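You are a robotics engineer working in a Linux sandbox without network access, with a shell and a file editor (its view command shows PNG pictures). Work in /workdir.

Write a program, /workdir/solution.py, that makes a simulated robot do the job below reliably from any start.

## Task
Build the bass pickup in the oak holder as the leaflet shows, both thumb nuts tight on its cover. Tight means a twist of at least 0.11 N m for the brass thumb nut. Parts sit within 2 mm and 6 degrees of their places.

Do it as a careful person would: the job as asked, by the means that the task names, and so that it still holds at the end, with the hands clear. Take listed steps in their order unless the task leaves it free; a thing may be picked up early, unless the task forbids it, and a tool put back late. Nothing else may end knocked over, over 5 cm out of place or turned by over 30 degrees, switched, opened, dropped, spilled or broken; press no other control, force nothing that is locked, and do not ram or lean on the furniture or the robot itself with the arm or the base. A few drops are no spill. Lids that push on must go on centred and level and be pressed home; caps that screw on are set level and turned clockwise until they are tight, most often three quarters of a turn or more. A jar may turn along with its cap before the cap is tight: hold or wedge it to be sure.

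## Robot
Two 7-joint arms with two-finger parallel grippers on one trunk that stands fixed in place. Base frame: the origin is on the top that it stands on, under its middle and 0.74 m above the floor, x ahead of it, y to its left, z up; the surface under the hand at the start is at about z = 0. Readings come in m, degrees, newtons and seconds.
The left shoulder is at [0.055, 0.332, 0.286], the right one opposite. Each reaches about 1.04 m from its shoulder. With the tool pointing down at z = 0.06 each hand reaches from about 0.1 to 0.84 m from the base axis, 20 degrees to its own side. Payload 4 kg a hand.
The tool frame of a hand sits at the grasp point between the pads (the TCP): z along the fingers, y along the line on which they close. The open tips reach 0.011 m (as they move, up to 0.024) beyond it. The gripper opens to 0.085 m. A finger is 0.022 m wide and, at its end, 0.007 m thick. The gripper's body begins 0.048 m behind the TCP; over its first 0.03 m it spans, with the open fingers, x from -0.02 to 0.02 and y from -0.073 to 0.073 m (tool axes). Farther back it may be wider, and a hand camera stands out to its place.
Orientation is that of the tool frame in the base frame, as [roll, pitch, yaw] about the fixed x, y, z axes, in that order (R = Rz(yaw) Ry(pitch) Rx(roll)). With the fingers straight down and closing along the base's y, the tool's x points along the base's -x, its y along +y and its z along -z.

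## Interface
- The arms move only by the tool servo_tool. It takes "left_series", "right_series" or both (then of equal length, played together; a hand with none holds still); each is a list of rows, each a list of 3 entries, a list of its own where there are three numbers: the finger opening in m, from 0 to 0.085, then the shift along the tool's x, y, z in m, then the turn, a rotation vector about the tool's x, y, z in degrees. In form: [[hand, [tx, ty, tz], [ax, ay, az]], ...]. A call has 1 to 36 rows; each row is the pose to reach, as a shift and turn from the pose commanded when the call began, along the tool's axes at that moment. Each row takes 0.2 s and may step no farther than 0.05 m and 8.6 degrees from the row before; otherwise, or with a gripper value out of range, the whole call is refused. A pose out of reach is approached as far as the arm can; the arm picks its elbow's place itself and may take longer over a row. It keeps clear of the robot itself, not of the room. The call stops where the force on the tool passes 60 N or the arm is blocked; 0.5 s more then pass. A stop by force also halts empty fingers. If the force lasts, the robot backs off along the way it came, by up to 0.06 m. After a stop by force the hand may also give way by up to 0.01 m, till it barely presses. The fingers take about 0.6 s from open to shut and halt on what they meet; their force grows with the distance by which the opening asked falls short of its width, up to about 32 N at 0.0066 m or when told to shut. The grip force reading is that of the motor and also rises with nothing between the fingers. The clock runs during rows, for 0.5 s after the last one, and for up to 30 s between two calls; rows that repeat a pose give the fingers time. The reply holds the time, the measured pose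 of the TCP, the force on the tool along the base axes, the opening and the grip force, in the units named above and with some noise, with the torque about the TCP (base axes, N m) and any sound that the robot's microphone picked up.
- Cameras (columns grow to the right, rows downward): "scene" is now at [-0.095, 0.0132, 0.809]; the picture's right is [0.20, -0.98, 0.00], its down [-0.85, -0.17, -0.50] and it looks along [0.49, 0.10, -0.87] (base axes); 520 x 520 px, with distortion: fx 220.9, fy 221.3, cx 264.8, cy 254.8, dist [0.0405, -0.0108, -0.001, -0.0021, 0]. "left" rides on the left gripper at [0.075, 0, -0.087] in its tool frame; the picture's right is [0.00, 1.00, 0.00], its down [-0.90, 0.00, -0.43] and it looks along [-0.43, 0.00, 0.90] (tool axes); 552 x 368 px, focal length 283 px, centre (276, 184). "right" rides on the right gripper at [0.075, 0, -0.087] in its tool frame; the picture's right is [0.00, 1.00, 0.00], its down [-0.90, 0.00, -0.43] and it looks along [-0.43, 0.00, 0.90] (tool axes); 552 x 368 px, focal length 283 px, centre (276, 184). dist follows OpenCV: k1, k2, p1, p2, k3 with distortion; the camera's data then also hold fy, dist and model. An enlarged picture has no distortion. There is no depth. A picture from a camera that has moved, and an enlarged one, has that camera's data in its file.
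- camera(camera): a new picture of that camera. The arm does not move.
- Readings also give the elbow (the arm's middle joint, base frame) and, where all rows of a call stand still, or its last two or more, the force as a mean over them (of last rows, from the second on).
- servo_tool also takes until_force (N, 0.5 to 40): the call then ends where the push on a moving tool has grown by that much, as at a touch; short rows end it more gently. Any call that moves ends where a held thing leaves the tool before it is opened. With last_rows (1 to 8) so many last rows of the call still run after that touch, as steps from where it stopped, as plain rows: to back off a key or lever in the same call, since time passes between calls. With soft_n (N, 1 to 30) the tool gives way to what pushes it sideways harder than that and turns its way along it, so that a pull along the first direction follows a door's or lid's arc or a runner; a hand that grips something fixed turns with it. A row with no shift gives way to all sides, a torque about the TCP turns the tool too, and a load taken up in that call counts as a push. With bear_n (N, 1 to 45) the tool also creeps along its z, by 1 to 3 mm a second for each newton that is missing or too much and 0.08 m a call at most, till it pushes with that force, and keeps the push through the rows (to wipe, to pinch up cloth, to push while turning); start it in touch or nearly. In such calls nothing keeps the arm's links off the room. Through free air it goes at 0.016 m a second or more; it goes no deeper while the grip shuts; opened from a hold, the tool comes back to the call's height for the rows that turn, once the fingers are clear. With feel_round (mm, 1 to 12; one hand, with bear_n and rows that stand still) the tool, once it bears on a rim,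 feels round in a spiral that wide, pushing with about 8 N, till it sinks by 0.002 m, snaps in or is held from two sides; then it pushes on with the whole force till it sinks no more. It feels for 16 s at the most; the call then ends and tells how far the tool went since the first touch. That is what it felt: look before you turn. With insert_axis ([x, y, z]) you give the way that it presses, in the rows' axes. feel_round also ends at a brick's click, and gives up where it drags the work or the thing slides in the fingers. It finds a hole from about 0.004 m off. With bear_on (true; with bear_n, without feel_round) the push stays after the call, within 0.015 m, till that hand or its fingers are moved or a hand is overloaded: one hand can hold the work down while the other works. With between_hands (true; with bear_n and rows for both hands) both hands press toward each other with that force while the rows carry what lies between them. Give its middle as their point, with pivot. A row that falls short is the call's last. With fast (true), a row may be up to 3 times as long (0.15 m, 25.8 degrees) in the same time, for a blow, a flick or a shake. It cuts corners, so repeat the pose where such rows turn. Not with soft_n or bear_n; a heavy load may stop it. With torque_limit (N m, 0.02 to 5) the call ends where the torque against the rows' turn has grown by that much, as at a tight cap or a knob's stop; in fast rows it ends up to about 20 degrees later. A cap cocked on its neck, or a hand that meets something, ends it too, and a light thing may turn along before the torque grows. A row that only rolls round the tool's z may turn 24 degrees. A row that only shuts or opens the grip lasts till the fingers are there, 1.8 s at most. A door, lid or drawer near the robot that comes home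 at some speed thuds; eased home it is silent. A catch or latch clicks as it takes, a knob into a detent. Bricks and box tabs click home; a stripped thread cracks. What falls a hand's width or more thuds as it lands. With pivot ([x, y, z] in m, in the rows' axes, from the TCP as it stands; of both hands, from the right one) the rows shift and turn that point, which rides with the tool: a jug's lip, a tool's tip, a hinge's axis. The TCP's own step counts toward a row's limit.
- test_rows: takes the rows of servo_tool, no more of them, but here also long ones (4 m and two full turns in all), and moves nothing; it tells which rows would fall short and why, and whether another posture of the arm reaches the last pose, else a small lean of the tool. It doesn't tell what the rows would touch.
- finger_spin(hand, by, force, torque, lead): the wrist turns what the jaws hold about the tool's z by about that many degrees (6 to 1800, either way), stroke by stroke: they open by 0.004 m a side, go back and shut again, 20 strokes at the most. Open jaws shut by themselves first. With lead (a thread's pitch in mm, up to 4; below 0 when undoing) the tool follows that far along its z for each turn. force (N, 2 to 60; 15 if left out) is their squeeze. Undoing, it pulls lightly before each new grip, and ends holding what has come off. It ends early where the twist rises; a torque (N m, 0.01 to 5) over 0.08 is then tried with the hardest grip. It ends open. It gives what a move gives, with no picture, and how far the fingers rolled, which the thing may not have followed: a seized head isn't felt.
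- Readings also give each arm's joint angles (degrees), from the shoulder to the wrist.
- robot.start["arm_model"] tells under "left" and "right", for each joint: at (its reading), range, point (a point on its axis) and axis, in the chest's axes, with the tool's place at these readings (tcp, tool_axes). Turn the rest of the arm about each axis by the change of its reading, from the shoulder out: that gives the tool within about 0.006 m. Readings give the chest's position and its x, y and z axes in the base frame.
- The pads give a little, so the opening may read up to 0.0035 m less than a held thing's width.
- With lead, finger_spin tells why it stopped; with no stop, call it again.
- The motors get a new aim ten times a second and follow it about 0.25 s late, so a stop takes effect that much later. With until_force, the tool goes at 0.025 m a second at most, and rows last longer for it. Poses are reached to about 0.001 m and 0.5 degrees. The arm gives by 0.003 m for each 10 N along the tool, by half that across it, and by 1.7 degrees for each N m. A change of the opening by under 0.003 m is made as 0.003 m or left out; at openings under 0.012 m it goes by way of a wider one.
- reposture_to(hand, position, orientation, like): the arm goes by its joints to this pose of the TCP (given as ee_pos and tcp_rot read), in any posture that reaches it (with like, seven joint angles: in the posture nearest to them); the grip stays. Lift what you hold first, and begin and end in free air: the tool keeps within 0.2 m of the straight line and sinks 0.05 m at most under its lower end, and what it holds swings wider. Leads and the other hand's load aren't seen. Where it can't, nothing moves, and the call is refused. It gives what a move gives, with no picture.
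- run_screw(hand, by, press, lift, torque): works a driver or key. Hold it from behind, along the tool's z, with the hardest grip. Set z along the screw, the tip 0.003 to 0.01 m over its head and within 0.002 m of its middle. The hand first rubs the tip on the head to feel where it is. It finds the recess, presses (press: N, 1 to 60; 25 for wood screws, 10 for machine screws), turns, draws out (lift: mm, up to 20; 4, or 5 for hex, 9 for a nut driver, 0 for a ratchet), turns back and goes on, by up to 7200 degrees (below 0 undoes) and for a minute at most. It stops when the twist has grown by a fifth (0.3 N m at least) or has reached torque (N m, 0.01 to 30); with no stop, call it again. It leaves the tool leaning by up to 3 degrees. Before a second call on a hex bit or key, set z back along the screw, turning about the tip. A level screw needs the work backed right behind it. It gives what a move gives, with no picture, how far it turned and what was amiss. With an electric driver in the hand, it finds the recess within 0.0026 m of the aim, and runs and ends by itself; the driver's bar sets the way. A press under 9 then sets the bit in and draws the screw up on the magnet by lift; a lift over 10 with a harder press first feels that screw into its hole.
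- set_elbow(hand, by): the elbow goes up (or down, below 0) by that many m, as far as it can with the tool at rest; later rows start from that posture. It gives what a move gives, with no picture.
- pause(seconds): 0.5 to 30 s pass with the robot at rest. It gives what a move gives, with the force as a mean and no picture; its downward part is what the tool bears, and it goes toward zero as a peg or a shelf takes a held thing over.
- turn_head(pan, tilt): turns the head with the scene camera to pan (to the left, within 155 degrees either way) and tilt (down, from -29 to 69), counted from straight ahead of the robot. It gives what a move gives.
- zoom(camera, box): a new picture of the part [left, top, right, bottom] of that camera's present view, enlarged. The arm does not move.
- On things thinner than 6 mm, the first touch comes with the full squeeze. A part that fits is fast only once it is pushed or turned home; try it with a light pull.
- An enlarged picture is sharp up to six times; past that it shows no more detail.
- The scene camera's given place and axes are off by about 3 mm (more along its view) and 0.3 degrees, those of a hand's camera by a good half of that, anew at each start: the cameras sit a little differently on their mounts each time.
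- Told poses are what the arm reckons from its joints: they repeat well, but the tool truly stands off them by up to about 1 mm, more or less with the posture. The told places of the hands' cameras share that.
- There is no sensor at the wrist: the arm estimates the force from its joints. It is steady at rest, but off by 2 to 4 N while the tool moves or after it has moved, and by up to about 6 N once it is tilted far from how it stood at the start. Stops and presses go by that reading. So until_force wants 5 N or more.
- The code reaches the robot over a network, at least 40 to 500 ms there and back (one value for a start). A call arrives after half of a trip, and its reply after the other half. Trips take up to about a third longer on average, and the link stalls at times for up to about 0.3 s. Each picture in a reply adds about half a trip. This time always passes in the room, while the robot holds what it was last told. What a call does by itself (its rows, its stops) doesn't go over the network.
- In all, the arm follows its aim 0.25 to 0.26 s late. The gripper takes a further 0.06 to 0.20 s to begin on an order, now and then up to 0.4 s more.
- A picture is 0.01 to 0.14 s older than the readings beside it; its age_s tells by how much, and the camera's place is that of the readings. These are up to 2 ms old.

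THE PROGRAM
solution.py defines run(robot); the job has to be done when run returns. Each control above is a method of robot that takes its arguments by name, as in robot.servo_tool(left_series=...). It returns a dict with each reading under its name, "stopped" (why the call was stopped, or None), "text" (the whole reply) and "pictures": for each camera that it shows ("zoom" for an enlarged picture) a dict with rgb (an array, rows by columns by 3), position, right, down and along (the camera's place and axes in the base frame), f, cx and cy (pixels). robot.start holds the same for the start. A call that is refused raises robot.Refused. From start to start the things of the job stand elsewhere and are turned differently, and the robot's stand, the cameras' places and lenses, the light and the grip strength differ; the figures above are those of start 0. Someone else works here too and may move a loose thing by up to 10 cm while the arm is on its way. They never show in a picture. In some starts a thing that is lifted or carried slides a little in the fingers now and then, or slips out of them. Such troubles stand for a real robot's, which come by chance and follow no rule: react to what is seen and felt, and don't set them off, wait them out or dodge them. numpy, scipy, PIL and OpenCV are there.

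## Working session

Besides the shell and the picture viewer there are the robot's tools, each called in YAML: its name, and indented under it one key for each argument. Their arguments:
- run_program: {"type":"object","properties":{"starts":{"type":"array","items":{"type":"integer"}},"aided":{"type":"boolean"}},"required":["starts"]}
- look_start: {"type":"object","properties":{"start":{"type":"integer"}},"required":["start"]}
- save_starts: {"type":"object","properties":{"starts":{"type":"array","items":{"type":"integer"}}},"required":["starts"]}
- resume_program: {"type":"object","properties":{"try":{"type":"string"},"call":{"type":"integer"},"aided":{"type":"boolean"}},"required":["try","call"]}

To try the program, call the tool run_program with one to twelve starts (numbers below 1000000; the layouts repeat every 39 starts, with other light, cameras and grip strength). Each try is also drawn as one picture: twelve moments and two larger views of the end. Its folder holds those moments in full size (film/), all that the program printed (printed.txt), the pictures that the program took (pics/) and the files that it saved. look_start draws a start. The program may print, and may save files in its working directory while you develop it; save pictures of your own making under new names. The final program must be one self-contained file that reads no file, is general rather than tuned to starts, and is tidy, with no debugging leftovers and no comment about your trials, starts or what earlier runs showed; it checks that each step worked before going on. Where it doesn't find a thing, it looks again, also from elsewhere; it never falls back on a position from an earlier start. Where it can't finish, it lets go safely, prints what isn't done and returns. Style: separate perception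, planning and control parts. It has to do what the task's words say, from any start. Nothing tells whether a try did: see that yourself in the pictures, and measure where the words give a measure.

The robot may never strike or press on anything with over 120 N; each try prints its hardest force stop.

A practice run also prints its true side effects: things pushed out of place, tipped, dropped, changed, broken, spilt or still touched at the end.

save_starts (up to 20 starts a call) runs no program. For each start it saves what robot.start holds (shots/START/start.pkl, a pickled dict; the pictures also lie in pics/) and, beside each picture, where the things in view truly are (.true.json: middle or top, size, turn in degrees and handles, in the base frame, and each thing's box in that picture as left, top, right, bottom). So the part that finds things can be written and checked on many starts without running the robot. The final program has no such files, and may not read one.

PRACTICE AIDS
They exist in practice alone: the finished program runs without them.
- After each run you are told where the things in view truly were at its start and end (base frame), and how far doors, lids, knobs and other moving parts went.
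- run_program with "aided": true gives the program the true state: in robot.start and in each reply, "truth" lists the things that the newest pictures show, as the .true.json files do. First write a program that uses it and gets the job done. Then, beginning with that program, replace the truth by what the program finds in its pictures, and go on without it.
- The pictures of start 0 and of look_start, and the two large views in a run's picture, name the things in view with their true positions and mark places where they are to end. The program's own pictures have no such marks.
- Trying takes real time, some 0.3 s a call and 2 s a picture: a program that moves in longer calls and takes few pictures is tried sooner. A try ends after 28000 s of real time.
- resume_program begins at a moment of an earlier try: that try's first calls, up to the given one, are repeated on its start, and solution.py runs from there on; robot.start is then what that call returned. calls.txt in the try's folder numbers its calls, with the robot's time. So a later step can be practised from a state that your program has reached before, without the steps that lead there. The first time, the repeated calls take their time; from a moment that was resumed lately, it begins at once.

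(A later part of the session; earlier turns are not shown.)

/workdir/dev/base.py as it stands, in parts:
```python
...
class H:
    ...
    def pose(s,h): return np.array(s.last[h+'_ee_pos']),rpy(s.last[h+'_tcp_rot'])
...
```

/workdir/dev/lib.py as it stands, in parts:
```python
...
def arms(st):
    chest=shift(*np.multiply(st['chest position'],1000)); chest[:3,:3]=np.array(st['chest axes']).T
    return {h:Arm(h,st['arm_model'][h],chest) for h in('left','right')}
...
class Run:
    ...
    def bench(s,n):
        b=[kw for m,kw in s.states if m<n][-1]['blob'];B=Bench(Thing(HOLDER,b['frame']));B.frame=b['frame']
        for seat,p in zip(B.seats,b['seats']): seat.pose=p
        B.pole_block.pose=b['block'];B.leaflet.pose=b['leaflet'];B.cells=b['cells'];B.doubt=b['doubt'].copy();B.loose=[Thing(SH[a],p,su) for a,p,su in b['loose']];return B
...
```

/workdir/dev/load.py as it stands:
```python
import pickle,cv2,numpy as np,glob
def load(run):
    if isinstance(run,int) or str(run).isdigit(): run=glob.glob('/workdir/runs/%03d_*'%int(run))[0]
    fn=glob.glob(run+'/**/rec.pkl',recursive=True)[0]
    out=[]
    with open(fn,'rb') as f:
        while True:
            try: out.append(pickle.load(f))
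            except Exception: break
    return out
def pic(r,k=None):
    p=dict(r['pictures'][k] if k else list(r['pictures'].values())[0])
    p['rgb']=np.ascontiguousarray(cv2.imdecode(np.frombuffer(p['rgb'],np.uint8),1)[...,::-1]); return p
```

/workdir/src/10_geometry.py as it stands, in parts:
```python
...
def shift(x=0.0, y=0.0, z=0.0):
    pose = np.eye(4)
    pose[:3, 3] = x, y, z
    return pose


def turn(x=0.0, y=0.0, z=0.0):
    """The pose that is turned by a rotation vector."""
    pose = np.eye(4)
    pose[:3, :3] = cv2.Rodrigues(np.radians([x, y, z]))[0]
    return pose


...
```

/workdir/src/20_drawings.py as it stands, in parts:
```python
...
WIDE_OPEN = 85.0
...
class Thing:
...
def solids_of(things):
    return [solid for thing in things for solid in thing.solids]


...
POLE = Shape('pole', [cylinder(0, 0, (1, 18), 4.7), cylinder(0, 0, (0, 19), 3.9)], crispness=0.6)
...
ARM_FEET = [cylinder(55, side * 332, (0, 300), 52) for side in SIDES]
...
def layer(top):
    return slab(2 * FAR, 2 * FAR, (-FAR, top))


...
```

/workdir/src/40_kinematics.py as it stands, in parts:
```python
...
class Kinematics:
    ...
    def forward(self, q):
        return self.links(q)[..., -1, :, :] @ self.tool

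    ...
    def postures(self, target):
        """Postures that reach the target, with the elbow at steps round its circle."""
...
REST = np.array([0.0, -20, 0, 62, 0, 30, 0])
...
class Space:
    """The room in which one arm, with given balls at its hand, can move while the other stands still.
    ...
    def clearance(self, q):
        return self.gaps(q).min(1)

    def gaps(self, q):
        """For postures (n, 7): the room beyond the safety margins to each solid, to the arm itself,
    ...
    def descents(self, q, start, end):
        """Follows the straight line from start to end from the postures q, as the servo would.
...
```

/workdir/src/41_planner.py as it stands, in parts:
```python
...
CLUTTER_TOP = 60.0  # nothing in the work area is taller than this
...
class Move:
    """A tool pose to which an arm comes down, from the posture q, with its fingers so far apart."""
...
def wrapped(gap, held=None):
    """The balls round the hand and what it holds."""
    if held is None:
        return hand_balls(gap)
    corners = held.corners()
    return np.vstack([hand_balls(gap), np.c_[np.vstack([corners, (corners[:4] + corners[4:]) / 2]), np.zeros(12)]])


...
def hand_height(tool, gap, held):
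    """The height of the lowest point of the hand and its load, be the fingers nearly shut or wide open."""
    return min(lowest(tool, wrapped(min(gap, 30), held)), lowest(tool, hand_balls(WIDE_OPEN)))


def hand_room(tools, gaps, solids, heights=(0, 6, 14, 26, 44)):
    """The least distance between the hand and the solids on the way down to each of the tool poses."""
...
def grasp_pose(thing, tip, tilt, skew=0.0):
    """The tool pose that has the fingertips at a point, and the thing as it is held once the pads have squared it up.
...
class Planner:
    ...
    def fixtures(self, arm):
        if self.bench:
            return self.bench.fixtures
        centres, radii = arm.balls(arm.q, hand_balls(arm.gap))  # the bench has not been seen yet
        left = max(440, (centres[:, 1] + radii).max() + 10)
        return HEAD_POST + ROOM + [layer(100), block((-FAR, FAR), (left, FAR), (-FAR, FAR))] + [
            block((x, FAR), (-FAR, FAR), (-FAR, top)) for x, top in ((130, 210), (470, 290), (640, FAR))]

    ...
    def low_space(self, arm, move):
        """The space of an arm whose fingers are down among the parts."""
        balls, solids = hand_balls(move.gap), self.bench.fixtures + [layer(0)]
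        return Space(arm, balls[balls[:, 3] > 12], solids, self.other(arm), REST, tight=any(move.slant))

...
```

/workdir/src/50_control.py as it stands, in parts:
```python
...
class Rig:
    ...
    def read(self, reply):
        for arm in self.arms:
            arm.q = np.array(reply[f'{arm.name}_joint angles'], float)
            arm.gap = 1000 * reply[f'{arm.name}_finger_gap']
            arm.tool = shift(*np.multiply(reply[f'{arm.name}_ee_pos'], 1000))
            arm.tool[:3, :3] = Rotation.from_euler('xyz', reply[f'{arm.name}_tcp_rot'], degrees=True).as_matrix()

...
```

```bash
cd /workdir && cat src/50_control.py src/60_job.py
```

```text
# ======================================================================================
# Control: the calls to the robot
# ======================================================================================

TOUCH = 7.0  # newtons at which a guarded move ends


class Setback(Exception):
    """A step did not work out; the message tells which."""


class Rig:
    def __init__(self, robot):
        self.robot, start = robot, robot.start
        chest = shift(*np.multiply(start['chest position'], 1000))
        chest[:3, :3] = np.transpose(start['chest axes'])
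        self.arms = [Arm(name, start['arm_model'][name], chest) for name in ('right', 'left')]
        self.lenses = start['pictures']
        self.read(start)
        for arm in self.arms:
            arm.aim = arm.tool

    def read(self, reply):
        for arm in self.arms:
            arm.q = np.array(reply[f'{arm.name}_joint angles'], float)
            arm.gap = 1000 * reply[f'{arm.name}_finger_gap']
            arm.tool = shift(*np.multiply(reply[f'{arm.name}_ee_pos'], 1000))
            arm.tool[:3, :3] = Rotation.from_euler('xyz', reply[f'{arm.name}_tcp_rot'], degrees=True).as_matrix()

    def call(self, control, **arguments):
        try:
            return getattr(self.robot, control)(**arguments)
        except self.robot.Refused as refusal:
            raise Setback(f'{control} was refused: {refusal}') from None

    def act(self, arm, goal, control, **arguments):
        """Makes a call that moves an arm toward a goal, and keeps track of the pose that it is told to hold."""
        reply = self.call(control, **arguments)
        self.read(reply)
        arrived = goal is not None and not reply['stopped'] and norm(arm.tool[:3, 3] - goal[:3, 3]) < 4
        arm.aim = goal if arrived else arm.tool
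        return reply

    def hop(self, arm, q):
        """Goes to a posture by the joints; if that is refused, the servo takes the tool along the same path."""
        goal = arm.kinematics.forward(q)
        angles = Rotation.from_matrix(goal[:3, :3]).as_euler('xyz', degrees=True)
        try:
            stopped = self.act(arm, goal, 'reposture_to', hand=arm.name, position=(goal[:3, 3] / 1000).tolist(),
                               orientation=angles.tolist(), like=q.tolist())['stopped']
        except Setback:
            path = np.linspace(arm.q, q, int(abs(q - arm.q).max() / 15) + 2)[1:]
            stopped = any(self.move(arm, pose) for pose in arm.kinematics.forward(path))
        if stopped:
            raise Setback(f'the {arm.name} arm was stopped on its way')

    def move(self, arm, goal, stride=15.0, wait=0, **options):
        """Moves the tool along a straight line; tells whether it was stopped on the way."""
        way = inverse(arm.aim) @ goal
        offset, twist = way[:3, 3], rotation_vector(way)
        count = int(min(36 - wait, max(norm(offset) / stride, norm(twist) / 6) + 1))
        rows = [[arm.asked_gap / 1000, (share * offset / 1000).tolist(), (share * twist).tolist()]
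                for share in np.arange(1, count + 1) / count]
        options[f'{arm.name}_series'] = rows + rows[-1:] * wait
        return bool(self.act(arm, goal, 'servo_tool', **options)['stopped'])

    def lower(self, arm, goal, force=TOUCH, stride=4.0):
        """Moves until the goal or a touch; gives the height above the goal at which the tool ends."""
        self.move(arm, goal, stride, until_force=force)
        return arm.tool[2, 3] - goal[2, 3]

    @staticmethod
    def trimmed(arm, goal):
        """The goal, offset by the level distance by which the tool now lags behind its aim."""
        return shift(*(arm.aim - arm.tool)[:2, 3].clip(-1.5, 1.5)) @ goal

    def set_fingers(self, arm, gap):
        arm.asked_gap = float(min(gap, WIDE_OPEN))
        self.move(arm, arm.aim, wait=1)

    def spin(self, arm, angle, torque, pitch):
        """Grips a nut, turns it and lets it go; gives the reason if the turn ended early."""
        reply = self.act(arm, None, 'finger_spin', hand=arm.name, by=angle, force=15, torque=torque,
                         lead=pitch if angle > 0 else -pitch)
        return reply['stopped'] or ''

    def zoom(self, camera, pose, points):
        """An enlarged picture that takes in the points."""
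        lens = self.lenses[camera]
        size = np.array(lens['rgb'].shape[1::-1], float)
        local = apply(inverse(pose), points)
        uv = ([lens['cx'], lens['cy']] + lens['f'] * local[:, :2] / np.maximum(local[:, 2:], 1)).clip(0, size)
        half = size / 2 * np.clip((np.ptp(uv, axis=0) / size).max() + 0.02, 1 / 6, 1)
        centre = ((uv.min(0) + uv.max(0)) / 2).clip(half, size - half)
        return self.call('zoom', camera=camera, box=np.r_[centre - half, centre + half].tolist())['pictures']['zoom']

    def overlook(self, points):
        """A view of the points from the head."""
        picture = self.zoom('scene', camera_pose(self.lenses['scene']), points)
        return self.masked(View(picture, camera_pose(picture)))

    def look(self, arm, points):
        """A view of the points from a hand; the place of its camera also gives that of the tool."""
        picture = self.zoom(arm.name, arm.tool @ arm.camera, points)
        arm.tool = camera_pose(picture) @ inverse(CAMERA_MOUNT)
        return self.masked(View(picture, arm.tool @ arm.camera))

    def finger_view(self, arm):
        """A view of the hand's own fingers, in the tool frame."""
        points = np.vstack([pad.corners() for pad in finger_pads(arm.gap + 16)])
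        return View(self.zoom(arm.name, CAMERA_MOUNT, points), CAMERA_MOUNT)

    def masked(self, view):
        for arm in self.arms:
            hand = hand_balls(arm.gap)
            centres, radii = arm.balls(arm.q, hand)
            centres[-len(hand):] = apply(arm.tool, hand[:, :3])
            view.mask_balls(centres, np.where(radii > 35, 1.2 * radii, radii))
            if norm(arm.tool[:3, 3] - view.eye) < 150:
                view.usable &= view.beside([pad.moved(arm.tool) for pad in finger_pads(arm.gap)])
        return view


# ======================================================================================
# The job
# ======================================================================================

TIGHT = 0.15  # newton metres from which a nut counts as tight; the task asks for 0.11 at least
FIRM = 0.22  # newton metres for the last stroke on a nut; a weak grip slides before that
PITCH = 0.7  # of the studs' thread
STROKES = 36  # twice as many as a nut needs
ATTEMPTS = 80  # steps for each part
PATIENCE = 12  # how often the same setback is borne for one part


class Job:
    def __init__(self, robot):
        self.rig = Rig(robot)
        self.planner = Planner(self.rig.arms)
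        self.arm = self.rig.arms[0]  # the one at work; the other waits at rest
        self.bench = None
        self.tight = set()  # the seats of the nuts that were felt to be tight
        self.unseen = None  # where a part has left the hand and has not been looked at since

    @property
    def arms(self):
        return [self.arm, self.planner.other(self.arm)]

    # Getting about

    def check_grip(self):
        arm = self.arm
        if arm.held and not arm.grips(arm.held):
            lost, arm.held = arm.held.moved(arm.tool), None
            self.unseen = lost.middle * [1, 1, 0] + [0, 0, 20]
            raise Setback(f'the {lost.shape.name} has slipped out of the fingers')

    def rise(self, slant=(0, 0)):
        """Takes the hand up out of the clutter; an empty one then opens wide, to clear its view."""
        arm = self.arm
        missing = HOVER - hand_height(arm.aim, arm.gap, arm.held)
        if missing > 5:
            self.rig.move(arm, raised(arm.aim, missing, slant), stride=10)
        self.check_grip()
        if not arm.held and arm.asked_gap < WIDE_OPEN:
            self.rig.set_fingers(arm, WIDE_OPEN)

    def travel(self, arm, q):
        if arm is not self.arm:
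            self.travel(self.arm, REST)
            self.arm = arm
        for _ in range(4):
            if abs(arm.q - q).max() < 1:
                return
            for posture in self.planner.route(arm, q, arm.held) or ():
                self.rig.hop(arm, posture)
                self.check_grip()
                if abs(arm.q - posture).max() > 12:
                    break
            else:
                if norm(arm.tool[:3, 3] - arm.kinematics.forward(q)[:3, 3]) < 5:
                    return
        raise Setback(f'the {arm.name} arm has no way to its next place')

    def over(self, move):
        """Whether the arm is near enough to the top of a move to go on without changing its posture."""
        arm = self.arm
        top = move.above(arm.tool[2, 3] - move.tool[2, 3])
        return (move.arm is arm and abs(move.q - arm.q).max() < 25
                and apart(arm.tool, top) < 15 and angle_between(arm.tool, top) < 8)

    def line_up(self, move):
        self.rig.move(self.arm, move.above(self.arm.aim[2, 3] - move.tool[2, 3]), stride=8)

    # Looking

    def get_ready(self):
        """Takes both arms out of the way and finds how their cameras sit."""
        for arm in self.rig.arms[::-1]:
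            self.arm = arm
            self.travel(arm, REST)
            for gap in (WIDE_OPEN, 70, 55):
                self.rig.set_fingers(arm, gap)
                camera, support = locate_camera(self.rig.finger_view(arm), arm.gap)
                if support > SURE:
                    arm.camera = camera
                    break
            else:
                raise Setback(f'the {arm.name} camera does not show the fingers')
            self.rise()

    def find_holder(self):
        for ys in ((-100, 750), (-100, 350), (100, 550), (300, 750), (-500, 0), (-750, -300)):
            seen = find(self.rig.overlook(grid((150, 470), ys)), HOLDER, lambda points: abs(points[:, 0] - 330) < 220)
            for holder in sorted(seen, key=lambda thing: -thing.support):
                holder = settle(self.rig.overlook(holder.corners(30)), holder, 6, 3)
                if holder.support > SURE:
                    return holder
        raise Setback('the holder is not to be seen')

    def survey(self):
        """Maps the work place from the head, then puts the map right by close looks."""
        bench = self.bench = self.planner.bench = Bench(self.find_holder())
        hidden = [thing for thing in (bench.leaflet, bench.pole_block)
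                  if not locate(self.rig.overlook(thing.corners(50)), thing)]
        for x, y, _ in grid((-200, 0, 200), (-240, 0, 240)):
            bench.observe(self.rig.overlook(apply(bench.axes, grid((x - 135, x + 135), (y - 150, y + 150), (0, 20)))))
        views = (self.look_at(bench.frame[:3, 3], distance) for distance in (250, 210, 300))
        if not any(bench.register(view, reach=16) for view in views):
            raise Setback('the holder cannot be measured')
        bench.follow()
        for thing in hidden:
            with contextlib.suppress(Setback):
                locate(self.look_from(thing.middle, 280, thing.corners(50)), thing)

    def look_from(self, point, distance, points, **directions):
        move = self.planner.viewpoint(point, distance, self.arms, **directions)
        if not move:
            raise Setback('a place is out of sight of the hands')
        self.travel(move.arm, move.q)
        return self.rig.look(self.arm, points)

    def look_at(self, point, distance=250):
        return self.look_from(point, distance, point + grid((-110, 110), (-110, 110)))

    def search(self, seat):
        """The loose parts for a seat that have given the least trouble. If none is known, or only such as
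        have given much, the hand looks for others, in the likeliest places first."""
        bench = self.bench
        for looks in range(7):
            things = [thing for thing in bench.loose if thing.shape is seat.shape]
            least = min(map(bench.troubles, things), default=None)
            if things and (least < 3 or looks > 1):
                return [thing for thing in things if bench.troubles(thing) == least]
            with contextlib.suppress(Setback):
                bench.observe(self.look_at(bench.likeliest()))
        self.unseen = bench.target(seat)[:3, 3]  # it may be in its seat after all
        raise Setback(f'no {seat.shape.name} is to be found')

    # Handling

    def next_part(self, seat):
        """The part to go for, and the move if it has one; it may be a neighbour that is in the way."""
        planner, things = self.planner, self.bench.strays or self.search(seat)
        thing, move = planner.fetching(things, seat, self.arms)
        if not move:
            neighbours = [other for thing in things for other in planner.neighbours(thing)]
            thing, move = planner.fetching(neighbours, None, self.arms)
        return thing or random.choice(things), move

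    def approach(self, thing, move, seat):
        """Goes to a part, and gives the move for it once a close look has borne it out."""
        for visit in range(3):
            if not move:
                break
            before = replace(thing)
            self.travel(move.arm, move.q)
            self.bench.observe(self.rig.look(self.arm, thing.corners(35)))
            if thing not in self.bench.loose:
                raise Setback(f'the {thing.shape.name} has gone from its place')
            adapted = self.planner.adapted(move, before, thing)
            _, move = self.planner.fetching([thing], seat, self.arms)
            if move and self.over(move):
                return move
            if adapted and (visit or not move):
                return adapted
        raise Setback(f'the {thing.shape.name} cannot be got at')

    def pick(self, thing, move):
        arm, rig = self.arm, self.rig
        arm.asked_gap = move.gap
        self.line_up(move)
        if rig.lower(arm, move.tool) < 2:
            rig.set_fingers(arm, 0)
            if arm.grips(move.held):
                self.bench.loose.remove(thing)
                arm.held = move.held
            else:
                rig.set_fingers(arm, max(move.gap, arm.gap + RELEASE))
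        self.rise(move.slant)
        if not arm.held:
            raise Setback(f'the fingers did not get hold of the {thing.shape.name}')

    def drag(self, thing, move):
        """Draws a part over the bench with the shut fingertips on its top."""
        arm, rig = self.arm, self.rig
        self.bench.failures.append(thing.middle)
        arm.asked_gap = 0.0
        self.line_up(move)
        self.unseen = thing.middle + move.stroke / 2
        depth = 4 + thing.askew * (thing.top - thing.bottom) / 2
        if rig.lower(arm, raised(move.tool, -depth), force=8, stride=3) < depth + 3:
            rig.move(arm, raised(arm.aim, -2))
            rig.move(arm, shift(*move.stroke) @ arm.aim, stride=4, until_force=30)
            thing.pose = shift(*(arm.tool - move.tool)[:2, 3]) @ thing.pose

    def fetch(self, seat):
        """Picks up a part, or draws it into the open; if that fails, its place is looked at afresh."""
        thing, move = self.next_part(seat)
        try:
            move = self.approach(thing, move, seat)
            (self.pick if move.stroke is None else self.drag)(thing, move)
        except Setback:
            self.bench.forget(thing)
            self.unseen = thing.middle
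            raise

    def let_go(self, gap):
        self.rig.set_fingers(self.arm, gap)
        thing, self.arm.held = self.arm.held.moved(self.arm.tool), None
        return thing

    def set_down(self):
        """Leaves the held part on a free spot, to be taken afresh."""
        arm, bench = self.arm, self.bench
        move = self.planner.setting_down(arm) or self.planner.straight_down(arm)
        self.travel(arm, move.q)
        height = self.rig.lower(arm, raised(move.tool, -2))
        self.check_grip()
        if height > 7:
            bench.doubt[norm(bench.cells - arm.held.moved(move.tool).middle) < 50] = 1
            raise Setback(f'the spot for the {arm.held.shape.name} is taken')
        thing = self.let_go(move.gap)
        if thing.shape.round or thing.lean < 30:
            bench.loose.append(thing.moved(shift(z=-thing.bottom)))
        else:
            self.unseen = thing.middle
            self.rig.move(arm, arm.aim @ shift(z=-35), stride=5)  # it leans on a finger until that is drawn back

    def aim(self, seat):
        """Measures the held part and the pickup in one picture; tells whether the part showed as it should."""
        arm, bench = self.arm, self.bench
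        seated = Thing(seat.shape, bench.target(seat))
        view = self.rig.look(arm, np.vstack([seated.corners(25), arm.held.moved(arm.tool).corners(5)]))
        arm.held = measure_held(view, arm.tool, arm.held)
        blockers = arm.held.moved(arm.tool).solids
        view.usable &= view.beside(blockers)
        if bench.register(view, blockers) and seat.host.host:
            bench.remeasure(view, seat.host)
        return arm.held.support > 0.25

    def bring(self, seat):
        """Takes the held part to above its seat; gives the move into it, or None if this grip has none."""
        arm = self.arm
        for visit in range(4):
            move = self.planner.best(arm, self.planner.placings(arm.held, seat))
            if not move or visit and self.over(move):
                return move
            self.travel(arm, move.q)
            if not self.aim(seat):
                break
        return None

    def insert(self, seat, move):
        """Lowers the held part into its seat, gently; tells whether it went all the way."""
        arm, rig, planner = self.arm, self.rig, self.planner
        self.line_up(move)
        for nudge in ((0, 0), (0, 0), (1, 0), (-1, 0), (0, 0.7), (0, -0.7), (2, 0), (-2, 0)):
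            rig.lower(arm, raised(planner.seating(arm.held, seat, arm.tool), seat.entry + 4), stride=8)
            self.check_grip()
            if not self.aim(seat) or not planner.placings(arm.held, seat):
                break
            goal = planner.seating(arm.held, seat, arm.tool) @ shift(*nudge)
            rig.move(arm, rig.trimmed(arm, raised(goal, seat.entry + 3)))
            stop = planner.release_height(goal, seat)
            for _ in range(2):
                height = stop - 1 + rig.lower(arm, rig.trimmed(arm, raised(goal, stop - 1)), force=6, stride=1)
                self.check_grip()
                if height < stop + seat.slack:
                    return True
                if height > seat.entry - 2:
                    break
            rig.move(arm, raised(arm.aim, max(3, seat.entry + 4 - height)), stride=3)
        return False

    def tighten(self, seat, loosen=0):
        """Screws down the nut on a stud, after some strokes the other way, until it is tight in two strokes running."""
        move = self.planner.screwing(seat, self.arms)
        if not move:
            raise Setback(f'the {seat.name} cannot be got at')
        self.travel(move.arm, move.q)
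        arm, rig, bench = self.arm, self.rig, self.bench
        bench.register(rig.look(arm, Thing(NUT, bench.target(seat)).corners(25)))
        self.unseen = bench.target(seat)[:3, 3]
        move.tool[:3, 3] = self.planner.seating(NUT_GRIP, seat, move.tool)[:3, 3]
        arm.asked_gap, stops = move.gap, 0
        self.line_up(move)
        if rig.lower(arm, move.tool) > 3:
            raise Setback(f'the fingers did not get round the {seat.name}')
        for stroke in [-STROKE] * loosen + [STROKE] * STROKES:
            rig.move(arm, move.tool @ turn(z=-stroke / 2))
            stop = rig.spin(arm, stroke, TIGHT if stops < 2 else FIRM, PITCH)
            if stops == 2:
                return self.tight.add(seat)
            if arm.gap < NUT.width or 'nothing' in stop or 'blocked' in stop:
                break
            stops = stops + 1 if stroke > 0 and 'torque asked' in stop else 0
        raise Setback(f'the {seat.name} did not get tight')

    def place(self, seat):
        """Puts the held part into its seat, or sets it down where it is easier to take or out of the way."""
        move = self.bring(seat)
        if not move:
            return self.set_down()
        self.unseen = self.bench.target(seat)[:3, 3]
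        if not self.insert(seat, move):
            self.rise()
            return self.set_down()
        self.let_go(move.gap)
        if seat.shape is NUT:
            self.rise()
            self.tighten(seat)

    def confirm(self, seat):
        """A part counts as seated only once it is seen to be. A long one needs a view from the side for that."""
        bench = self.bench
        part = Thing(seat.shape, bench.target(seat))
        for swerve in (None, 20) if seat.shape.round else (0, 25):
            if swerve is None:
                view = self.rig.look(self.arm, part.corners(25))
            else:
                azimuths = heading(bench.frame) + swerve + np.array([90, -90])
                view = self.look_from(part.middle, 190, part.corners(15), azimuths=azimuths, slants=(-38, 35, -28))
            bench.register(view, part.solids)
            seen, seated = bench.inspect(view, seat)
            if seated:
                return bench.accept(view, seat)
        seat.pose = None
        if seat.shape is NUT and seen.support > SURE:
            self.tight.discard(seat)
            seat.pose = inverse(bench.frame) @ seen.pose
        elif seat in self.tight:
            bench.accept(view, seat)
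        elif seen.support > SURE and not seat.shape.round and possible(seen, bench.built):
            bench.loose.append(seen)

    def review(self, seat):
        """Looks where a part has left the hand: it may be in its seat, on the pickup or on the bench."""
        bench, point = self.bench, self.unseen
        if norm(point - bench.target(seat)[:3, 3]) < 70:
            self.confirm(seat)
        self.unseen = None
        if seat.pose is None:
            bench.suspect(point)
            bench.observe(self.look_at(point, 210))

    def attempt(self, seat):
        self.rise()
        if self.arm.held:
            self.place(seat)
        elif self.unseen is not None:
            self.review(seat)
        elif seat.pose is None:
            self.fetch(seat)
        else:
            self.tighten(seat, loosen=2)

    def done(self, seat):
        return self.unseen is None and seat.pose is not None and (seat.shape is not NUT or seat in self.tight)

    def build(self):
        for seat in self.bench.seats[1:]:
            setbacks = Counter()
            for _ in range(ATTEMPTS):
                try:
                    self.attempt(seat)
                except Setback as setback:
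                    setbacks[str(setback)] += 1
                if self.done(seat) or PATIENCE in setbacks.values():
                    break
            if not self.done(seat):
                trouble = max(setbacks, key=setbacks.get, default='it does not sit right')
                raise Setback(f'the {seat.name} could not be put in: {trouble}')

    def finish(self):
        """Lets go safely and takes the hand away."""
        arm = self.arm
        with contextlib.suppress(Setback):
            if arm.held:
                self.rise()
                self.set_down()
        with contextlib.suppress(Setback):
            if arm.held:
                move = self.planner.straight_down(arm)
                self.rig.lower(arm, move.tool)
                self.let_go(move.gap)
            if self.bench:
                self.rise()
            self.travel(arm, REST)

    def undone(self):
        seats = self.bench.seats if self.bench else leaflet_steps()
        return [seat.name for seat in seats if seat.pose is None or seat.shape is NUT and seat not in self.tight]


def run(robot):
    job = Job(robot)
    try:
        job.get_ready()
        job.survey()
        job.build()
    except Setback as reason:
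        print(f'Giving up: {reason}.')
    job.finish()
    undone = job.undone()
    print(f'Not done: {", ".join(undone)}.' if undone else 'The pickup is built and both thumb nuts are tight.')
```

```bash
cd /workdir && cat src/10_geometry.py src/20_drawings.py
```

```text
"""Builds the bass pickup in its oak holder, in the order of the leaflet.

Lengths are millimetres and angles degrees; metres appear only where the robot is spoken to.
Poses are 4 x 4 matrices. The file has these parts:

    geometry and drawings   shapes of the parts, the hand and the bench
    perception              finding things in pictures and measuring their poses
    planning                kinematics, clearance, routes and grasps
    control                 calls to the robot
    the job                 the steps of the leaflet, each with its checks
"""
import contextlib
import itertools
import random
from collections import Counter
from dataclasses import dataclass, replace
from functools import cached_property

import cv2
import numpy as np
from scipy import ndimage
from scipy.spatial.transform import Rotation

# ======================================================================================
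# Geometry
# ======================================================================================


def shift(x=0.0, y=0.0, z=0.0):
    pose = np.eye(4)
    pose[:3, 3] = x, y, z
    return pose


def turn(x=0.0, y=0.0, z=0.0):
    """The pose that is turned by a rotation vector."""
    pose = np.eye(4)
    pose[:3, :3] = cv2.Rodrigues(np.radians([x, y, z]))[0]
    return pose


def twisted(twist):
    """The pose for three shifts and three turns."""
    return shift(*twist[:3]) @ turn(*twist[3:])


def inverse(pose):
    return np.linalg.inv(pose)


def apply(pose, points):
    return np.asarray(points, float) @ pose[:3, :3].T + pose[:3, 3]


def rotation_vector(pose):
    return Rotation.from_matrix(pose[..., :3, :3]).as_rotvec(degrees=True)


def heading(pose):
    """The direction of the pose's x axis, seen from above."""
    return np.degrees(np.arctan2(pose[1, 0], pose[0, 0]))


def levelled(pose):
    """The pose on the bench that has the same place and heading."""
    return shift(*pose[:2, 3]) @ turn(z=heading(pose))


def apart(a, b):
    """The level distance between two poses."""
    return np.hypot(*(a[:2, 3] - b[:2, 3]))


def raised(pose, height, slant=(0, 0)):
    return shift(height * slant[0], height * slant[1], height) @ pose


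def angle_between(a, b):
    return norm(rotation_vector(inverse(a) @ b))


def norm(vectors):
    return np.linalg.norm(vectors, axis=-1)


def unit(vectors):
    return vectors / np.maximum(norm(vectors), 1e-9)[..., None]


def wrap(angle, period=360.0):
    return (angle + period / 2) % period - period / 2


def middles(count):
    """The middles of so many equal parts of the span from 0 to 1."""
    return (np.arange(count) + 0.5) / max(count, 1)


def grid(xs=(0,), ys=(0,), zs=(0,)):
    return np.stack(np.meshgrid(xs, ys, zs, indexing='ij'), -1).reshape(-1, 3).astype(float)


def about(reach, step):
    """Values from -reach to reach, with zero among them."""
    return step * np.arange(-(reach // step), reach // step + 1)


@dataclass
class Solid:
    """A block whose upright edges are rounded; rounded all the way it is a cylinder."""
    pose: np.ndarray
    half: np.ndarray
    radius: float = 0.0

    def moved(self, pose):
        return Solid(pose @ self.pose, self.half, self.radius)

    def corners(self):
        return apply(self.pose, self.half * list(itertools.product((-1, 1), repeat=3)))

    def bends(self):
        """The centres of the four rounded corners, as complex numbers."""
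        x, y = self.half[:2] - self.radius
        return np.array([x + 1j * y, -x + 1j * y, -x - 1j * y, x - 1j * y])

    def placed(self, spots, heights, ways):
        """Edge samples (n, 2, 3), each a point and a direction, for every spot at every height."""
        edges = np.zeros((len(heights), len(spots), 2, 3))
        edges[:, :, 0, 0], edges[:, :, 0, 1], edges[:, :, 0, 2] = spots.real, spots.imag, np.c_[heights]
        edges[:, :, 1] = ways
        edges = edges.reshape(-1, 2, 3) @ self.pose[:3, :3].T
        edges[:, 0] += self.pose[:3, 3]
        return edges

    def rims(self):
        """Samples of the outlines of the top and of the underside."""
        spots, ways, bends = [], [], self.bends()
        for k, (a, b) in enumerate(zip(bends, np.roll(bends, -1))):
            arc = 1j ** (k + middles(round(np.sqrt(3 * self.radius))))
            side = middles(round(abs(b - a) / 3))
            spots += [a + self.radius * arc, a + (b - a) * side + self.radius * 1j ** (k + 1)]
            ways += [1j * arc, np.full(len(side), 1j ** (k + 2))]
        spots, ways = np.concatenate(spots), np.concatenate(ways)
        return self.placed(spots, self.half[2] * np.array([-1, 1]), np.c_[ways.real, ways.imag, 0 * ways.real])

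    def uprights(self, eye):
        """Samples of the upright edges, or of the outlines of the rounded corners as seen from the eye."""
        spots = self.bends()
        if self.radius:
            toward = complex(*((eye - self.pose[:3, 3]) @ self.pose[:3, :2])) - spots
            outward = np.outer((-1j, 1j), toward / abs(toward))
            spots = (spots + self.radius * outward)[np.angle(outward) // (np.pi / 2) % 4 == np.arange(4)]
        return self.placed(spots, self.half[2] * (2 * middles(round(self.half[2] / 1.2)) - 1), (0, 0, 1))


def block(xs, ys, zs, radius=0.0):
    spans = np.array([xs, ys, zs], float)
    return Solid(shift(*spans.mean(1)), np.ptp(spans, axis=1) / 2, radius)


def slab(length, width, zs, radius=0.0):
    return block((-length / 2, length / 2), (-width / 2, width / 2), zs, radius)


def cylinder(x, y, zs, radius):
    return block((x - radius, x + radius), (y - radius, y + radius), zs, radius)


def distances(points, solids):
    """Signed distances from points (..., 3) to each of the solids, as (..., solids)."""
    poses = np.array([s.pose for s in solids], 'f4')
    radius = np.array([s.radius for s in solids], 'f4')
    half = np.array([s.half for s in solids], 'f4')
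    points = np.asarray(points, 'f4')
    x, y, z = (abs(points @ poses[:, :3, i].T - (poses[:, :3, i] * poses[:, :3, 3]).sum(1)) - half[:, i]
               for i in range(3))

    def corner(a, b):
        return np.sqrt(np.maximum(a, 0) ** 2 + np.maximum(b, 0) ** 2) + np.minimum(np.maximum(a, b), 0)

    return corner(corner(x + radius, y + radius) - radius, z)


def between_poses(a, b, share):
    pose = a @ turn(*rotation_vector(inverse(a) @ b) * share)
    pose[:3, 3] = a[:3, 3] + share * (b[:3, 3] - a[:3, 3])
    return pose


# ======================================================================================
# Drawings: the hand, the parts and the bench
# ======================================================================================

WIDE_OPEN = 85.0
CAMERA_MOUNT = shift(75, 0, -87) @ turn(y=-25.5) @ turn(z=90)


def finger_reach(gap):
    """How far the fingertips stand beyond the tool point."""
    return float(np.interp(gap, [0, 15, 25, 40, 55, 70, 85], [24.1, 24.3, 23.8, 22.6, 19.9, 16.1, 10.8]))


def finger_pads(gap, thickness=7.0):
    tip = finger_reach(gap) - 0.3
    return [block((-10.9, 10.9), (side * gap / 2, side * (gap / 2 + thickness)), (tip - 37.2, tip)) for side in (-1, 1)]


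def hand_balls(gap):
    """Balls (x, y, z, radius) that wrap the hand, in the tool frame."""
    tip, pad = finger_reach(gap), gap / 2
    finger = [(x, pad + y, tip, 0) for x in (-11, 11) for y in (0, 7)]
    finger += [(x, pad + 3.5, tip - 3.5, 3.5) for x in (-7, 0, 7)]
    finger += [(x, pad + 7, tip - back, 7) for x in (-5, 5) for back in (12, 22, 32)]
    finger += [(0, y, z, r) for y, z, r in np.linspace((pad + 14, tip - 44, 15), (max(50, pad + 14), -64, 20), 3)]
    body = [(0, y, -69, 21) for y in (-25, 0, 25)] + [(0, 0, z, 40) for z in (-105, -140, -180)]
    body += [(80, 0, -98, 27), (48, 0, -105, 20), (-35, 0, -99, 24)] + [(57, y, -151, 21) for y in (-29, 0, 29)]
    return np.vstack([finger, np.multiply(finger, [1, -1, 1, 1]), body])


class Shape:
    """A rigid body made of solids and holes; x runs along it and z up from its underside.
    Its crispness tells how well its edges stand out in a picture."""

    def __init__(self, name, solids, holes=(), crispness=1.0):
        self.name, self.solids, self.holes, self.crispness = name, list(solids), list(holes), crispness
        corners = np.vstack([solid.corners() for solid in self.solids])
        self.length, self.width, self.height = np.ptp(corners, axis=0)
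        self.round = abs(self.length - self.width) < 0.1
        rims = np.vstack([solid.rims() for solid in self.solids])
        self.rims = rims[self.creased(rims)]
        self.mouths = [hole.rims() for hole in self.holes]

    def creased(self, edges):
        """Which edges are neither buried nor flush with a face."""
        first = unit(np.cross(edges[:, 1], [0.02, 0.01, 1]))
        angles = np.radians(np.arange(22.5, 360, 45))[:, None, None]
        ring = edges[:, 0] + 0.4 * (np.cos(angles) * first + np.sin(angles) * np.cross(edges[:, 1], first))
        return (distances(ring, self.solids).min(-1) < 0).sum(0) % 4 > 0

    def edges(self, eye):
        """Points and directions (n, 2, 3) of the rims, outlines and holes; the last do not show from the side."""
        mouths = self.mouths if abs(unit(eye - [0, 0, self.height / 2])[2]) > 0.35 else []
        return np.vstack([self.rims] + mouths + [solid.uprights(eye) for solid in self.solids])


@dataclass(eq=False)
class Thing:
    shape: Shape
    pose: np.ndarray
    support: float = 1.0  # the share of its edges that was found in the picture

    @property
    def solids(self):
        return [solid.moved(self.pose) for solid in self.shape.solids]

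    @property
    def middle(self):
        return apply(self.pose, [0, 0, self.shape.height / 2])

    @property
    def bottom(self):
        return self.outline()[:, 2].min()

    @property
    def top(self):
        return self.outline()[:, 2].max()

    @property
    def lean(self):
        """The angle between its z axis and the vertical."""
        return np.degrees(np.arccos(min(1, abs(self.pose[2, 2]))))

    @property
    def askew(self):
        """Whether it rests neither on its underside nor on its side."""
        return 3 < self.lean < 87

    @property
    def upside_down(self):
        return self.pose[2, 2] < -0.4

    @property
    def on_studs(self):
        """Whether it is the base plate, face down and propped up by its own studs."""
        return self.shape is PLATE and self.upside_down

    @property
    def on_edge(self):
        """Whether it is a long thing that has rolled onto its side."""
        return abs(self.pose[2, 1]) > abs(self.pose[2, 2]) and not self.shape.round

    @property
    def breadth(self):
        """Its size from side to side, as it lies or as it is held."""
        return self.shape.height if self.on_edge else self.shape.width

    def moved(self, pose):
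        return Thing(self.shape, pose @ self.pose, self.support)

    def corners(self, margin=0.0):
        """The corners of the box round it, grown by a margin."""
        half = np.array([self.shape.length, self.shape.width, self.shape.height]) / 2
        return Solid(self.pose @ shift(z=half[2]), half + margin).corners()

    def outline(self):
        """Points along its rims."""
        return apply(self.pose, self.shape.rims[:, 0])

    def tipped(self, x=0.0, y=0.0, z=0.0):
        """Its pose after a turn about its middle."""
        return shift(*self.middle) @ turn(x, y, z) @ shift(*-self.middle) @ self.pose


def solids_of(things):
    return [solid for thing in things for solid in thing.solids]


def joined(things, frame):
    """One thing, with the given frame, made of several."""
    moves = [(thing.shape, inverse(frame) @ thing.pose) for thing in things]
    solids = [solid.moved(move) for shape, move in moves for solid in shape.solids]
    holes = [hole.moved(move) for shape, move in moves for hole in shape.holes]
    return Thing(Shape('assembly', solids, holes, 0.7), frame)


SIDES = (-1, 1)
ROW, PIN, STUD = 12.0, 46.0, 64.0  # places of the coils' rows, their pins and the studs, from the middle
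POLE_PLACES = (-36.0, -18.0, 0.0, 18.0, 36.0)

SCREWS = [cylinder(end * 100.5, 0, (3, 5.5), 5) for end in SIDES]
HOLDER = Shape('holder', [slab(178.4, 75, (0, 16)), slab(221, 23, (0, 3))] + SCREWS
               + [block((end * 74.7, end * 89.2), (-37.5, 37.5), (16, 20.8)) for end in SIDES]
               + [block((end * 52.6, end * 74.2), (side * 27, side * 37.5), (16, 20.8))
                  for end in SIDES for side in SIDES], crispness=0.6)
PLATE = Shape('base plate', [slab(147.6, 52, (0, 5)), slab(81, 7, (5, 7.2))]
              + [block((-40.5, 40.5), (side * 20.6, side * 22.7), (5, 7.2)) for side in SIDES]
              + [cylinder(end * PIN, side * ROW, (5, 23.5), 1.75) for end in SIDES for side in SIDES]
              + [cylinder(end * STUD, 0, (5, 37.5), 1.9) for end in SIDES])
MAGNET = Shape('magnet', [slab(86.8, 15, (0, 6.5))], crispness=0.8)
COIL = Shape('coil', [slab(102, 23, (0, 2.25), 6.5), slab(99.4, 20.6, (2.25, 11.75), 5.5),
                      slab(102, 23, (11.75, 14), 6.5)],
             [cylinder(x, 0, (0, 14), 4.85) for x in POLE_PLACES]
             + [cylinder(end * PIN, 0, (0, 14), 2.1) for end in SIDES], crispness=0.9)
POLE = Shape('pole', [cylinder(0, 0, (1, 18), 4.7), cylinder(0, 0, (0, 19), 3.9)], crispness=0.6)
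COVER = Shape('cover', [slab(107.7, 52.3, (0, 24), 3.2), slab(144.5, 17.8, (0, 24), 8.5)],
              [cylinder(x, side * ROW, (22, 24), 5.35) for x in POLE_PLACES for side in SIDES]
              + [cylinder(end * STUD, 0, (0, 24), 2.25) for end in SIDES] + [slab(104, 48.6, (0, 22), 1.5)])
NUT = Shape('thumb nut', [cylinder(0, 0, (3, 12), 7.75), cylinder(0, 0, (0, 4), 6.3)], [cylinder(0, 0, (0, 12), 2.25)])
KIT = {PLATE: 1, COVER: 1, COIL: 2, MAGNET: 2, NUT: 2, POLE: 10}

POLE_BLOCK = Shape('pole block', [slab(152, 68, (0, 11))],
                   [cylinder(30 * k, side * 17, (0, 11), 5) for k in range(-2, 3) for side in SIDES])
LEAFLET_LEAN = shift(z=5.6) @ turn(x=-59)
LEAFLET = Shape('leaflet', [block((-210, 210), (-300, 0), (-1, 0)).moved(LEAFLET_LEAN)])
LEAFLET_STAND = block((-213, 213), (-304, 8), (-150, 3)).moved(LEAFLET_LEAN)

# The work place round the holder, x away from the robot and y to its left.
FAR = 3000.0
POLE_BLOCK_PLACE = shift(-75, 215) @ turn(z=90)
LEAFLET_PLACE = shift(186, 0) @ turn(z=90)
WORK_AREA = block((-385, 350), (-385, 362), (-FAR, FAR))
WALLS = [block((-FAR, FAR), (362, FAR), (-FAR, FAR)), block((380, FAR), (-FAR, FAR), (-FAR, FAR))]
NEXT_PLACE = [block((-125, 400), (-FAR, -386), (0, 32)), block((-118, -12), (-FAR, -403), (0, 120)),
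              block((-200, 400), (-FAR, -530), (0, 215)), block((160, 400), (-FAR, -420), (0, 295))]

# What stands round the robot, in its base frame.
POST_FOOT = [cylinder(0, 0, (0, 85), 52), block((0, 75), (-28, 28), (85, 108))]
POST_STEM = slab(60, 56, (0, 420)).moved(shift(z=60) @ turn(y=-18))
HEAD_POST = POST_FOOT + [block((-220, 22), (-28, 28), (0, 700)), block((-220, 0), (-70, 70), (700, 900))]
ARM_FEET = [cylinder(55, side * 332, (0, 300), 52) for side in SIDES]
ROOM = [block((-FAR, FAR), (-FAR, FAR), (1200, FAR)), block((-FAR, -650), (-FAR, FAR), (-FAR, FAR))]


def layer(top):
    return slab(2 * FAR, 2 * FAR, (-FAR, top))


@dataclass(eq=False)
class Seat:
    """A place in the pickup, given in the frame of the part that forms it."""
    name: str
    shape: Shape
    host: 'Seat'
    place: np.ndarray
    entry: float  # the height above its place at which the part first needs to be in line
    drop: float  # the height from which it may be let go
    slack: float  # how far short of home it may seem to be when it comes to a stop
    pose: np.ndarray = None  # where the part was seen to sit, in the holder's frame


def leaflet_steps():
    """The seats in the order of the leaflet, after the holder's own. The holder's y points to the robot."""
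    holder = Seat('holder', HOLDER, None, np.eye(4), 0, 0, 0, np.eye(4))
    plate = Seat('base plate', PLATE, holder, shift(z=16), 4.8, 0.5, 2.6)
    rows = {'far': -ROW, 'near': ROW}
    magnets = [Seat(f'{row} magnet', MAGNET, plate, shift(0, y, 5), 20, 1.0, 1.8) for row, y in rows.items()]
    coils = {row: Seat(f'{row} coil', COIL, plate, shift(0, y, 11.5), 12.5, 8.0, 3.0) for row, y in rows.items()}
    poles = [Seat(f'{row} pole {k + 1}', POLE, coil, shift(x), 14, 9.0, 1.5)
             for row, coil in coils.items() for k, x in enumerate(POLE_PLACES)]
    cover = Seat('cover', COVER, plate, shift(z=5), 33, 2.0, 2.5)
    nuts = [Seat(f'{end} thumb nut', NUT, plate, shift(x, 0, 29), 9, 4.5, 5.0)
            for end, x in (('right', -STUD), ('left', STUD))]
    return [holder, plate, *magnets, *coils.values(), *poles, cover, *nuts]
```

```bash
cd /workdir && export OMP_NUM_THREADS=1 OPENBLAS_NUM_THREADS=1 && cat > dev/foot2.py <<'EOF'
exec(open('/workdir/dev/lib.py').read())
R=Run('035_74');B=R.bench(309);A=arms(R.calls[0][2]);P=Planner([A['right'],A['left']]);P.bench=B
for a in A.values(): a.q=REST.copy();a.tool=a.kinematics.forward(REST)
arm=A['left'];rest=[t for t in B.loose if t.shape is not POLE]
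x,y=eval(sys.argv[1]);thing=Thing(POLE,shift(x,y));B.loose=rest+[thing]
others = solids_of(other for other in B.things if other is not thing) + B.fixtures
print([ (round(s.pose[1,3]-s.half[1]),) for s in B.fixtures[:12]])
gap=thing.breadth+5
for tilt in (50,57,62):
  for az in range(176,216,4):
    tip=thing.middle+[0,0,max(10.5,0.6+11*np.sin(np.radians(tilt)))-9.5]
    out=[]
    for a in (az,az-180):
      tool,held=grasp_pose(Thing(POLE,thing.pose@turn(z=a)),tip,tilt)
      if tool[0,2]>0: continue
      for sw in (0,-14,14):
        move=Move(tool,gap,18,held,slant=tuple(turn(z=sw)[:2,:2]@-tool[:2,2]))
        path=[move.above(h) for h in (0,4,8,14,26,44)]
        r1=hand_room(path,gap,others,[0]).min();r2=hand_room(path,gap,ARM_FEET,[0]).min()
        above=move.above(max(0,move.hover-hand_height(move.tool,move.gap,move.held)))
        q=arm.kinematics.postures(above)
        s='r%.0f f%.1f n%d'%(r1,r2,len(q))
        if len(q):
          sp=Space(arm,wrapped(WIDE_OPEN),B.fixtures+[layer(CLUTTER_TOP-8)],A['right'],REST);c=sp.clearance(q)
          qq,room,slack=P.low_space(arm,move).descents(q,above,move.tool)
          k=np.minimum(c,room).argmax();g=P.low_space(arm,move).gaps(qq[k][None])[0]
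          s+=' top%.0f(%d) low%.0f(%d) sl%.0f'%(c[k],sp.gaps(q[k][None])[0].argmin()-len(sp.solids),room[k],g.argmin()-len(sp.solids),slack[k])
        out.append(s)
    print(tilt,az-180,' | '.join(out))
EOF
python3 dev/foot2.py "(54,405)"
```

```text
[(540,), (-2818,), (-2822,), (-2822,), (-2822,), (-2822,), (20,), (-52,), (-28,), (-28,), (-70,), (-3000,)]
50 -4 r50 f-13.3 n14 top-8(0) low-17(0) sl4 | r50 f-13.3 n14 top-13(0) low-17(0) sl4 | r50 f-13.3 n14 top-2(0) low-17(0) sl3
50 0 r50 f-9.1 n14 top-3(0) low-13(0) sl4 | r50 f-9.1 n14 top-9(0) low-13(0) sl4 | r50 f-9.1 n14 top3(0) low-13(0) sl6
50 4 r50 f-5.0 n14 top2(0) low-10(0) sl5 | r50 f-5.0 n14 top-4(0) low-10(0) sl5 | r47 f-5.0 n13 top7(0) low-10(0) sl5
50 8 r49 f-1.7 n14 top6(0) low-7(0) sl6 | r50 f-1.7 n14 top1(0) low-7(0) sl6 | r41 f-1.7 n13 top11(0) low-7(0) sl6
50 12 r42 f1.0 n14 top4(-14) low-4(0) sl7 | r49 f1.0 n14 top6(0) low-4(0) sl7 | r34 f1.0 n13 top-3(-14) low-4(0) sl6
50 16 r36 f1.9 n13 top-5(-14) low-5(0) sl2 | r44 f1.9 n14 top5(-14) low-1(0) sl7 | r29 f1.9 n13 top-17(-14) low-17(0) sl2
50 20 r25 f2.7 n13 top-25(-14) low-25(-14) sl-1 | r33 f2.7 n14 top-12(-14) low-12(-14) sl-1 | r18 f2.7 n12 top-37(-14) low-37(-14) sl7
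50 24 r13 f3.6 n11 top-45(-14) low-45(-14) sl8 | r21 f3.6 n13 top-32(-14) low-32(-14) sl8 | r6 f3.6 n11 top-56(-14) low-56(-14) sl8
50 28 r1 f4.5 n11 top-63(-14) low-63(-14) sl9 | r9 f4.5 n12 top-51(-14) low-51(-14) sl9 | r-6 f4.5 n11 top-74(-14) low-74(-14) sl9
50 32 r-10 f5.2 n11 top-82(-14) low-82(-14) sl10 | r-3 f5.2 n12 top-70(-14) low-70(-14) sl10 | r-17 f5.2 n11 top-92(-14) low-92(-14) sl10
57 -4 r36 f-9.5 n12 top-1(0) low-15(0) sl4 | r36 f-9.5 n12 top-7(0) low-15(0) sl5 | r36 f-9.5 n12 top3(-14) low-15(0) sl3
57 0 r36 f-5.5 n12 top3(0) low-11(0) sl7 | r36 f-5.5 n12 top-2(0) low-11(0) sl7 | r36 f-5.5 n12 top9(0) low-11(0) sl6
57 4 r36 f-2.6 n12 top8(0) low-8(0) sl7 | r36 f-2.6 n12 top3(0) low-8(0) sl7 | r36 f-2.6 n11 top13(0) low-8(0) sl6
57 8 r37 f0.4 n12 top13(0) low-5(0) sl7 | r37 f0.4 n12 top8(0) low-5(0) sl7 | r37 f0.4 n11 top6(-14) low-5(0) sl6
57 12 r38 f1.6 n11 top-1(-14) low-2(0) sl12 | r38 f1.6 n12 top12(-14) low-2(0) sl7 | r32 f1.6 n11 top-6(-14) low-6(0) sl11
57 16 r33 f2.5 n11 top-15(-14) low-15(0) sl12 | r40 f2.5 n12 top-0(-14) low-0(0) sl12 | r25 f2.5 n11 top-28(-14) low-28(0) sl12
57 20 r19 f3.4 n11 top-37(-14) low-37(-14) sl13 | r28 f3.4 n12 top-23(-14) low-23(-14) sl13 | r11 f3.4 n11 top-50(-14) low-50(-14) sl13
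57 24 r6 f4.3 n11 top-58(-14) low-58(-14) sl14 | r14 f4.3 n12 top-44(-14) low-44(-14) sl14 | r-2 f4.3 n11 top-71(-14) low-71(-14) sl14
57 28 r-7 f5.3 n11 top-79(-14) low-79(-14) sl15 | r1 f5.3 n12 top-65(-14) low-65(-14) sl15 | r-15 f5.3 n11 top-91(-14) low-91(-14) sl15
57 32 r-20 f5.8 n11 top-99(-14) low-99(-14) sl15 | r-12 f5.8 n12 top-86(-14) low-86(-14) sl15 | r-27 f5.8 n11 top-110(-14) low-110(-14) sl15
62 -4 r27 f-7.5 n12 top2(0) low-14(0) sl4 | r27 f-7.5 n12 top-3(0) low-14(0) sl4 | r27 f-7.5 n12 top3(-14) low-14(0) sl3
62 0 r26 f-4.4 n12 top7(0) low-10(0) sl6 | r27 f-4.4 n12 top2(0) low-10(0) sl7 | r27 f-4.4 n12 top13(0) low-10(0) sl5
62 4 r27 f-1.3 n12 top12(0) low-7(0) sl6 | r27 f-1.3 n12 top7(0) low-7(0) sl7 | r27 f-1.3 n11 top17(0) low-7(0) sl5
62 8 r27 f1.1 n12 top17(0) low-4(0) sl6 | r27 f1.1 n12 top12(0) low-4(0) sl7 | r28 f1.1 n11 top3(-14) low-4(0) sl5
62 12 r29 f1.9 n11 top1(-14) low-1(0) sl16 | r29 f1.9 n12 top9(-14) low-1(0) sl7 | r29 f1.9 n11 top-11(-14) low-11(0) sl15
62 16 r30 f2.8 n11 top-21(-14) low-21(-14) sl16 | r30 f2.8 n12 top-5(-14) low-5(-14) sl16 | r21 f2.8 n11 top-35(-14) low-35(-14) sl16
62 20 r16 f3.8 n11 top-44(-14) low-44(-14) sl17 | r25 f3.8 n12 top-29(-14) low-29(-14) sl17 | r7 f3.8 n11 top-57(-14) low-57(-14) sl17
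62 24 r1 f4.8 n11 top-67(-14) low-67(-14) sl18 | r10 f4.8 n12 top-52(-14) low-52(-14) sl18 | r-7 f4.8 n11 top-80(-14) low-80(-14) sl18
62 28 r-12 f5.9 n11 top-88(-14) low-88(-14) sl19 | r-4 f5.9 n12 top-74(-14) low-74(-14) sl19 | r-20 f5.9 n11 top-101(-14) low-101(-14) sl19
62 32 r-26 f6.2 n11 top-110(-14) low-110(-14) sl19 | r-17 f6.2 n11 top-96(-14) low-96(-14) sl19 | r-33 f6.2 n11 top-121(-14) low-121(-14) sl19
```

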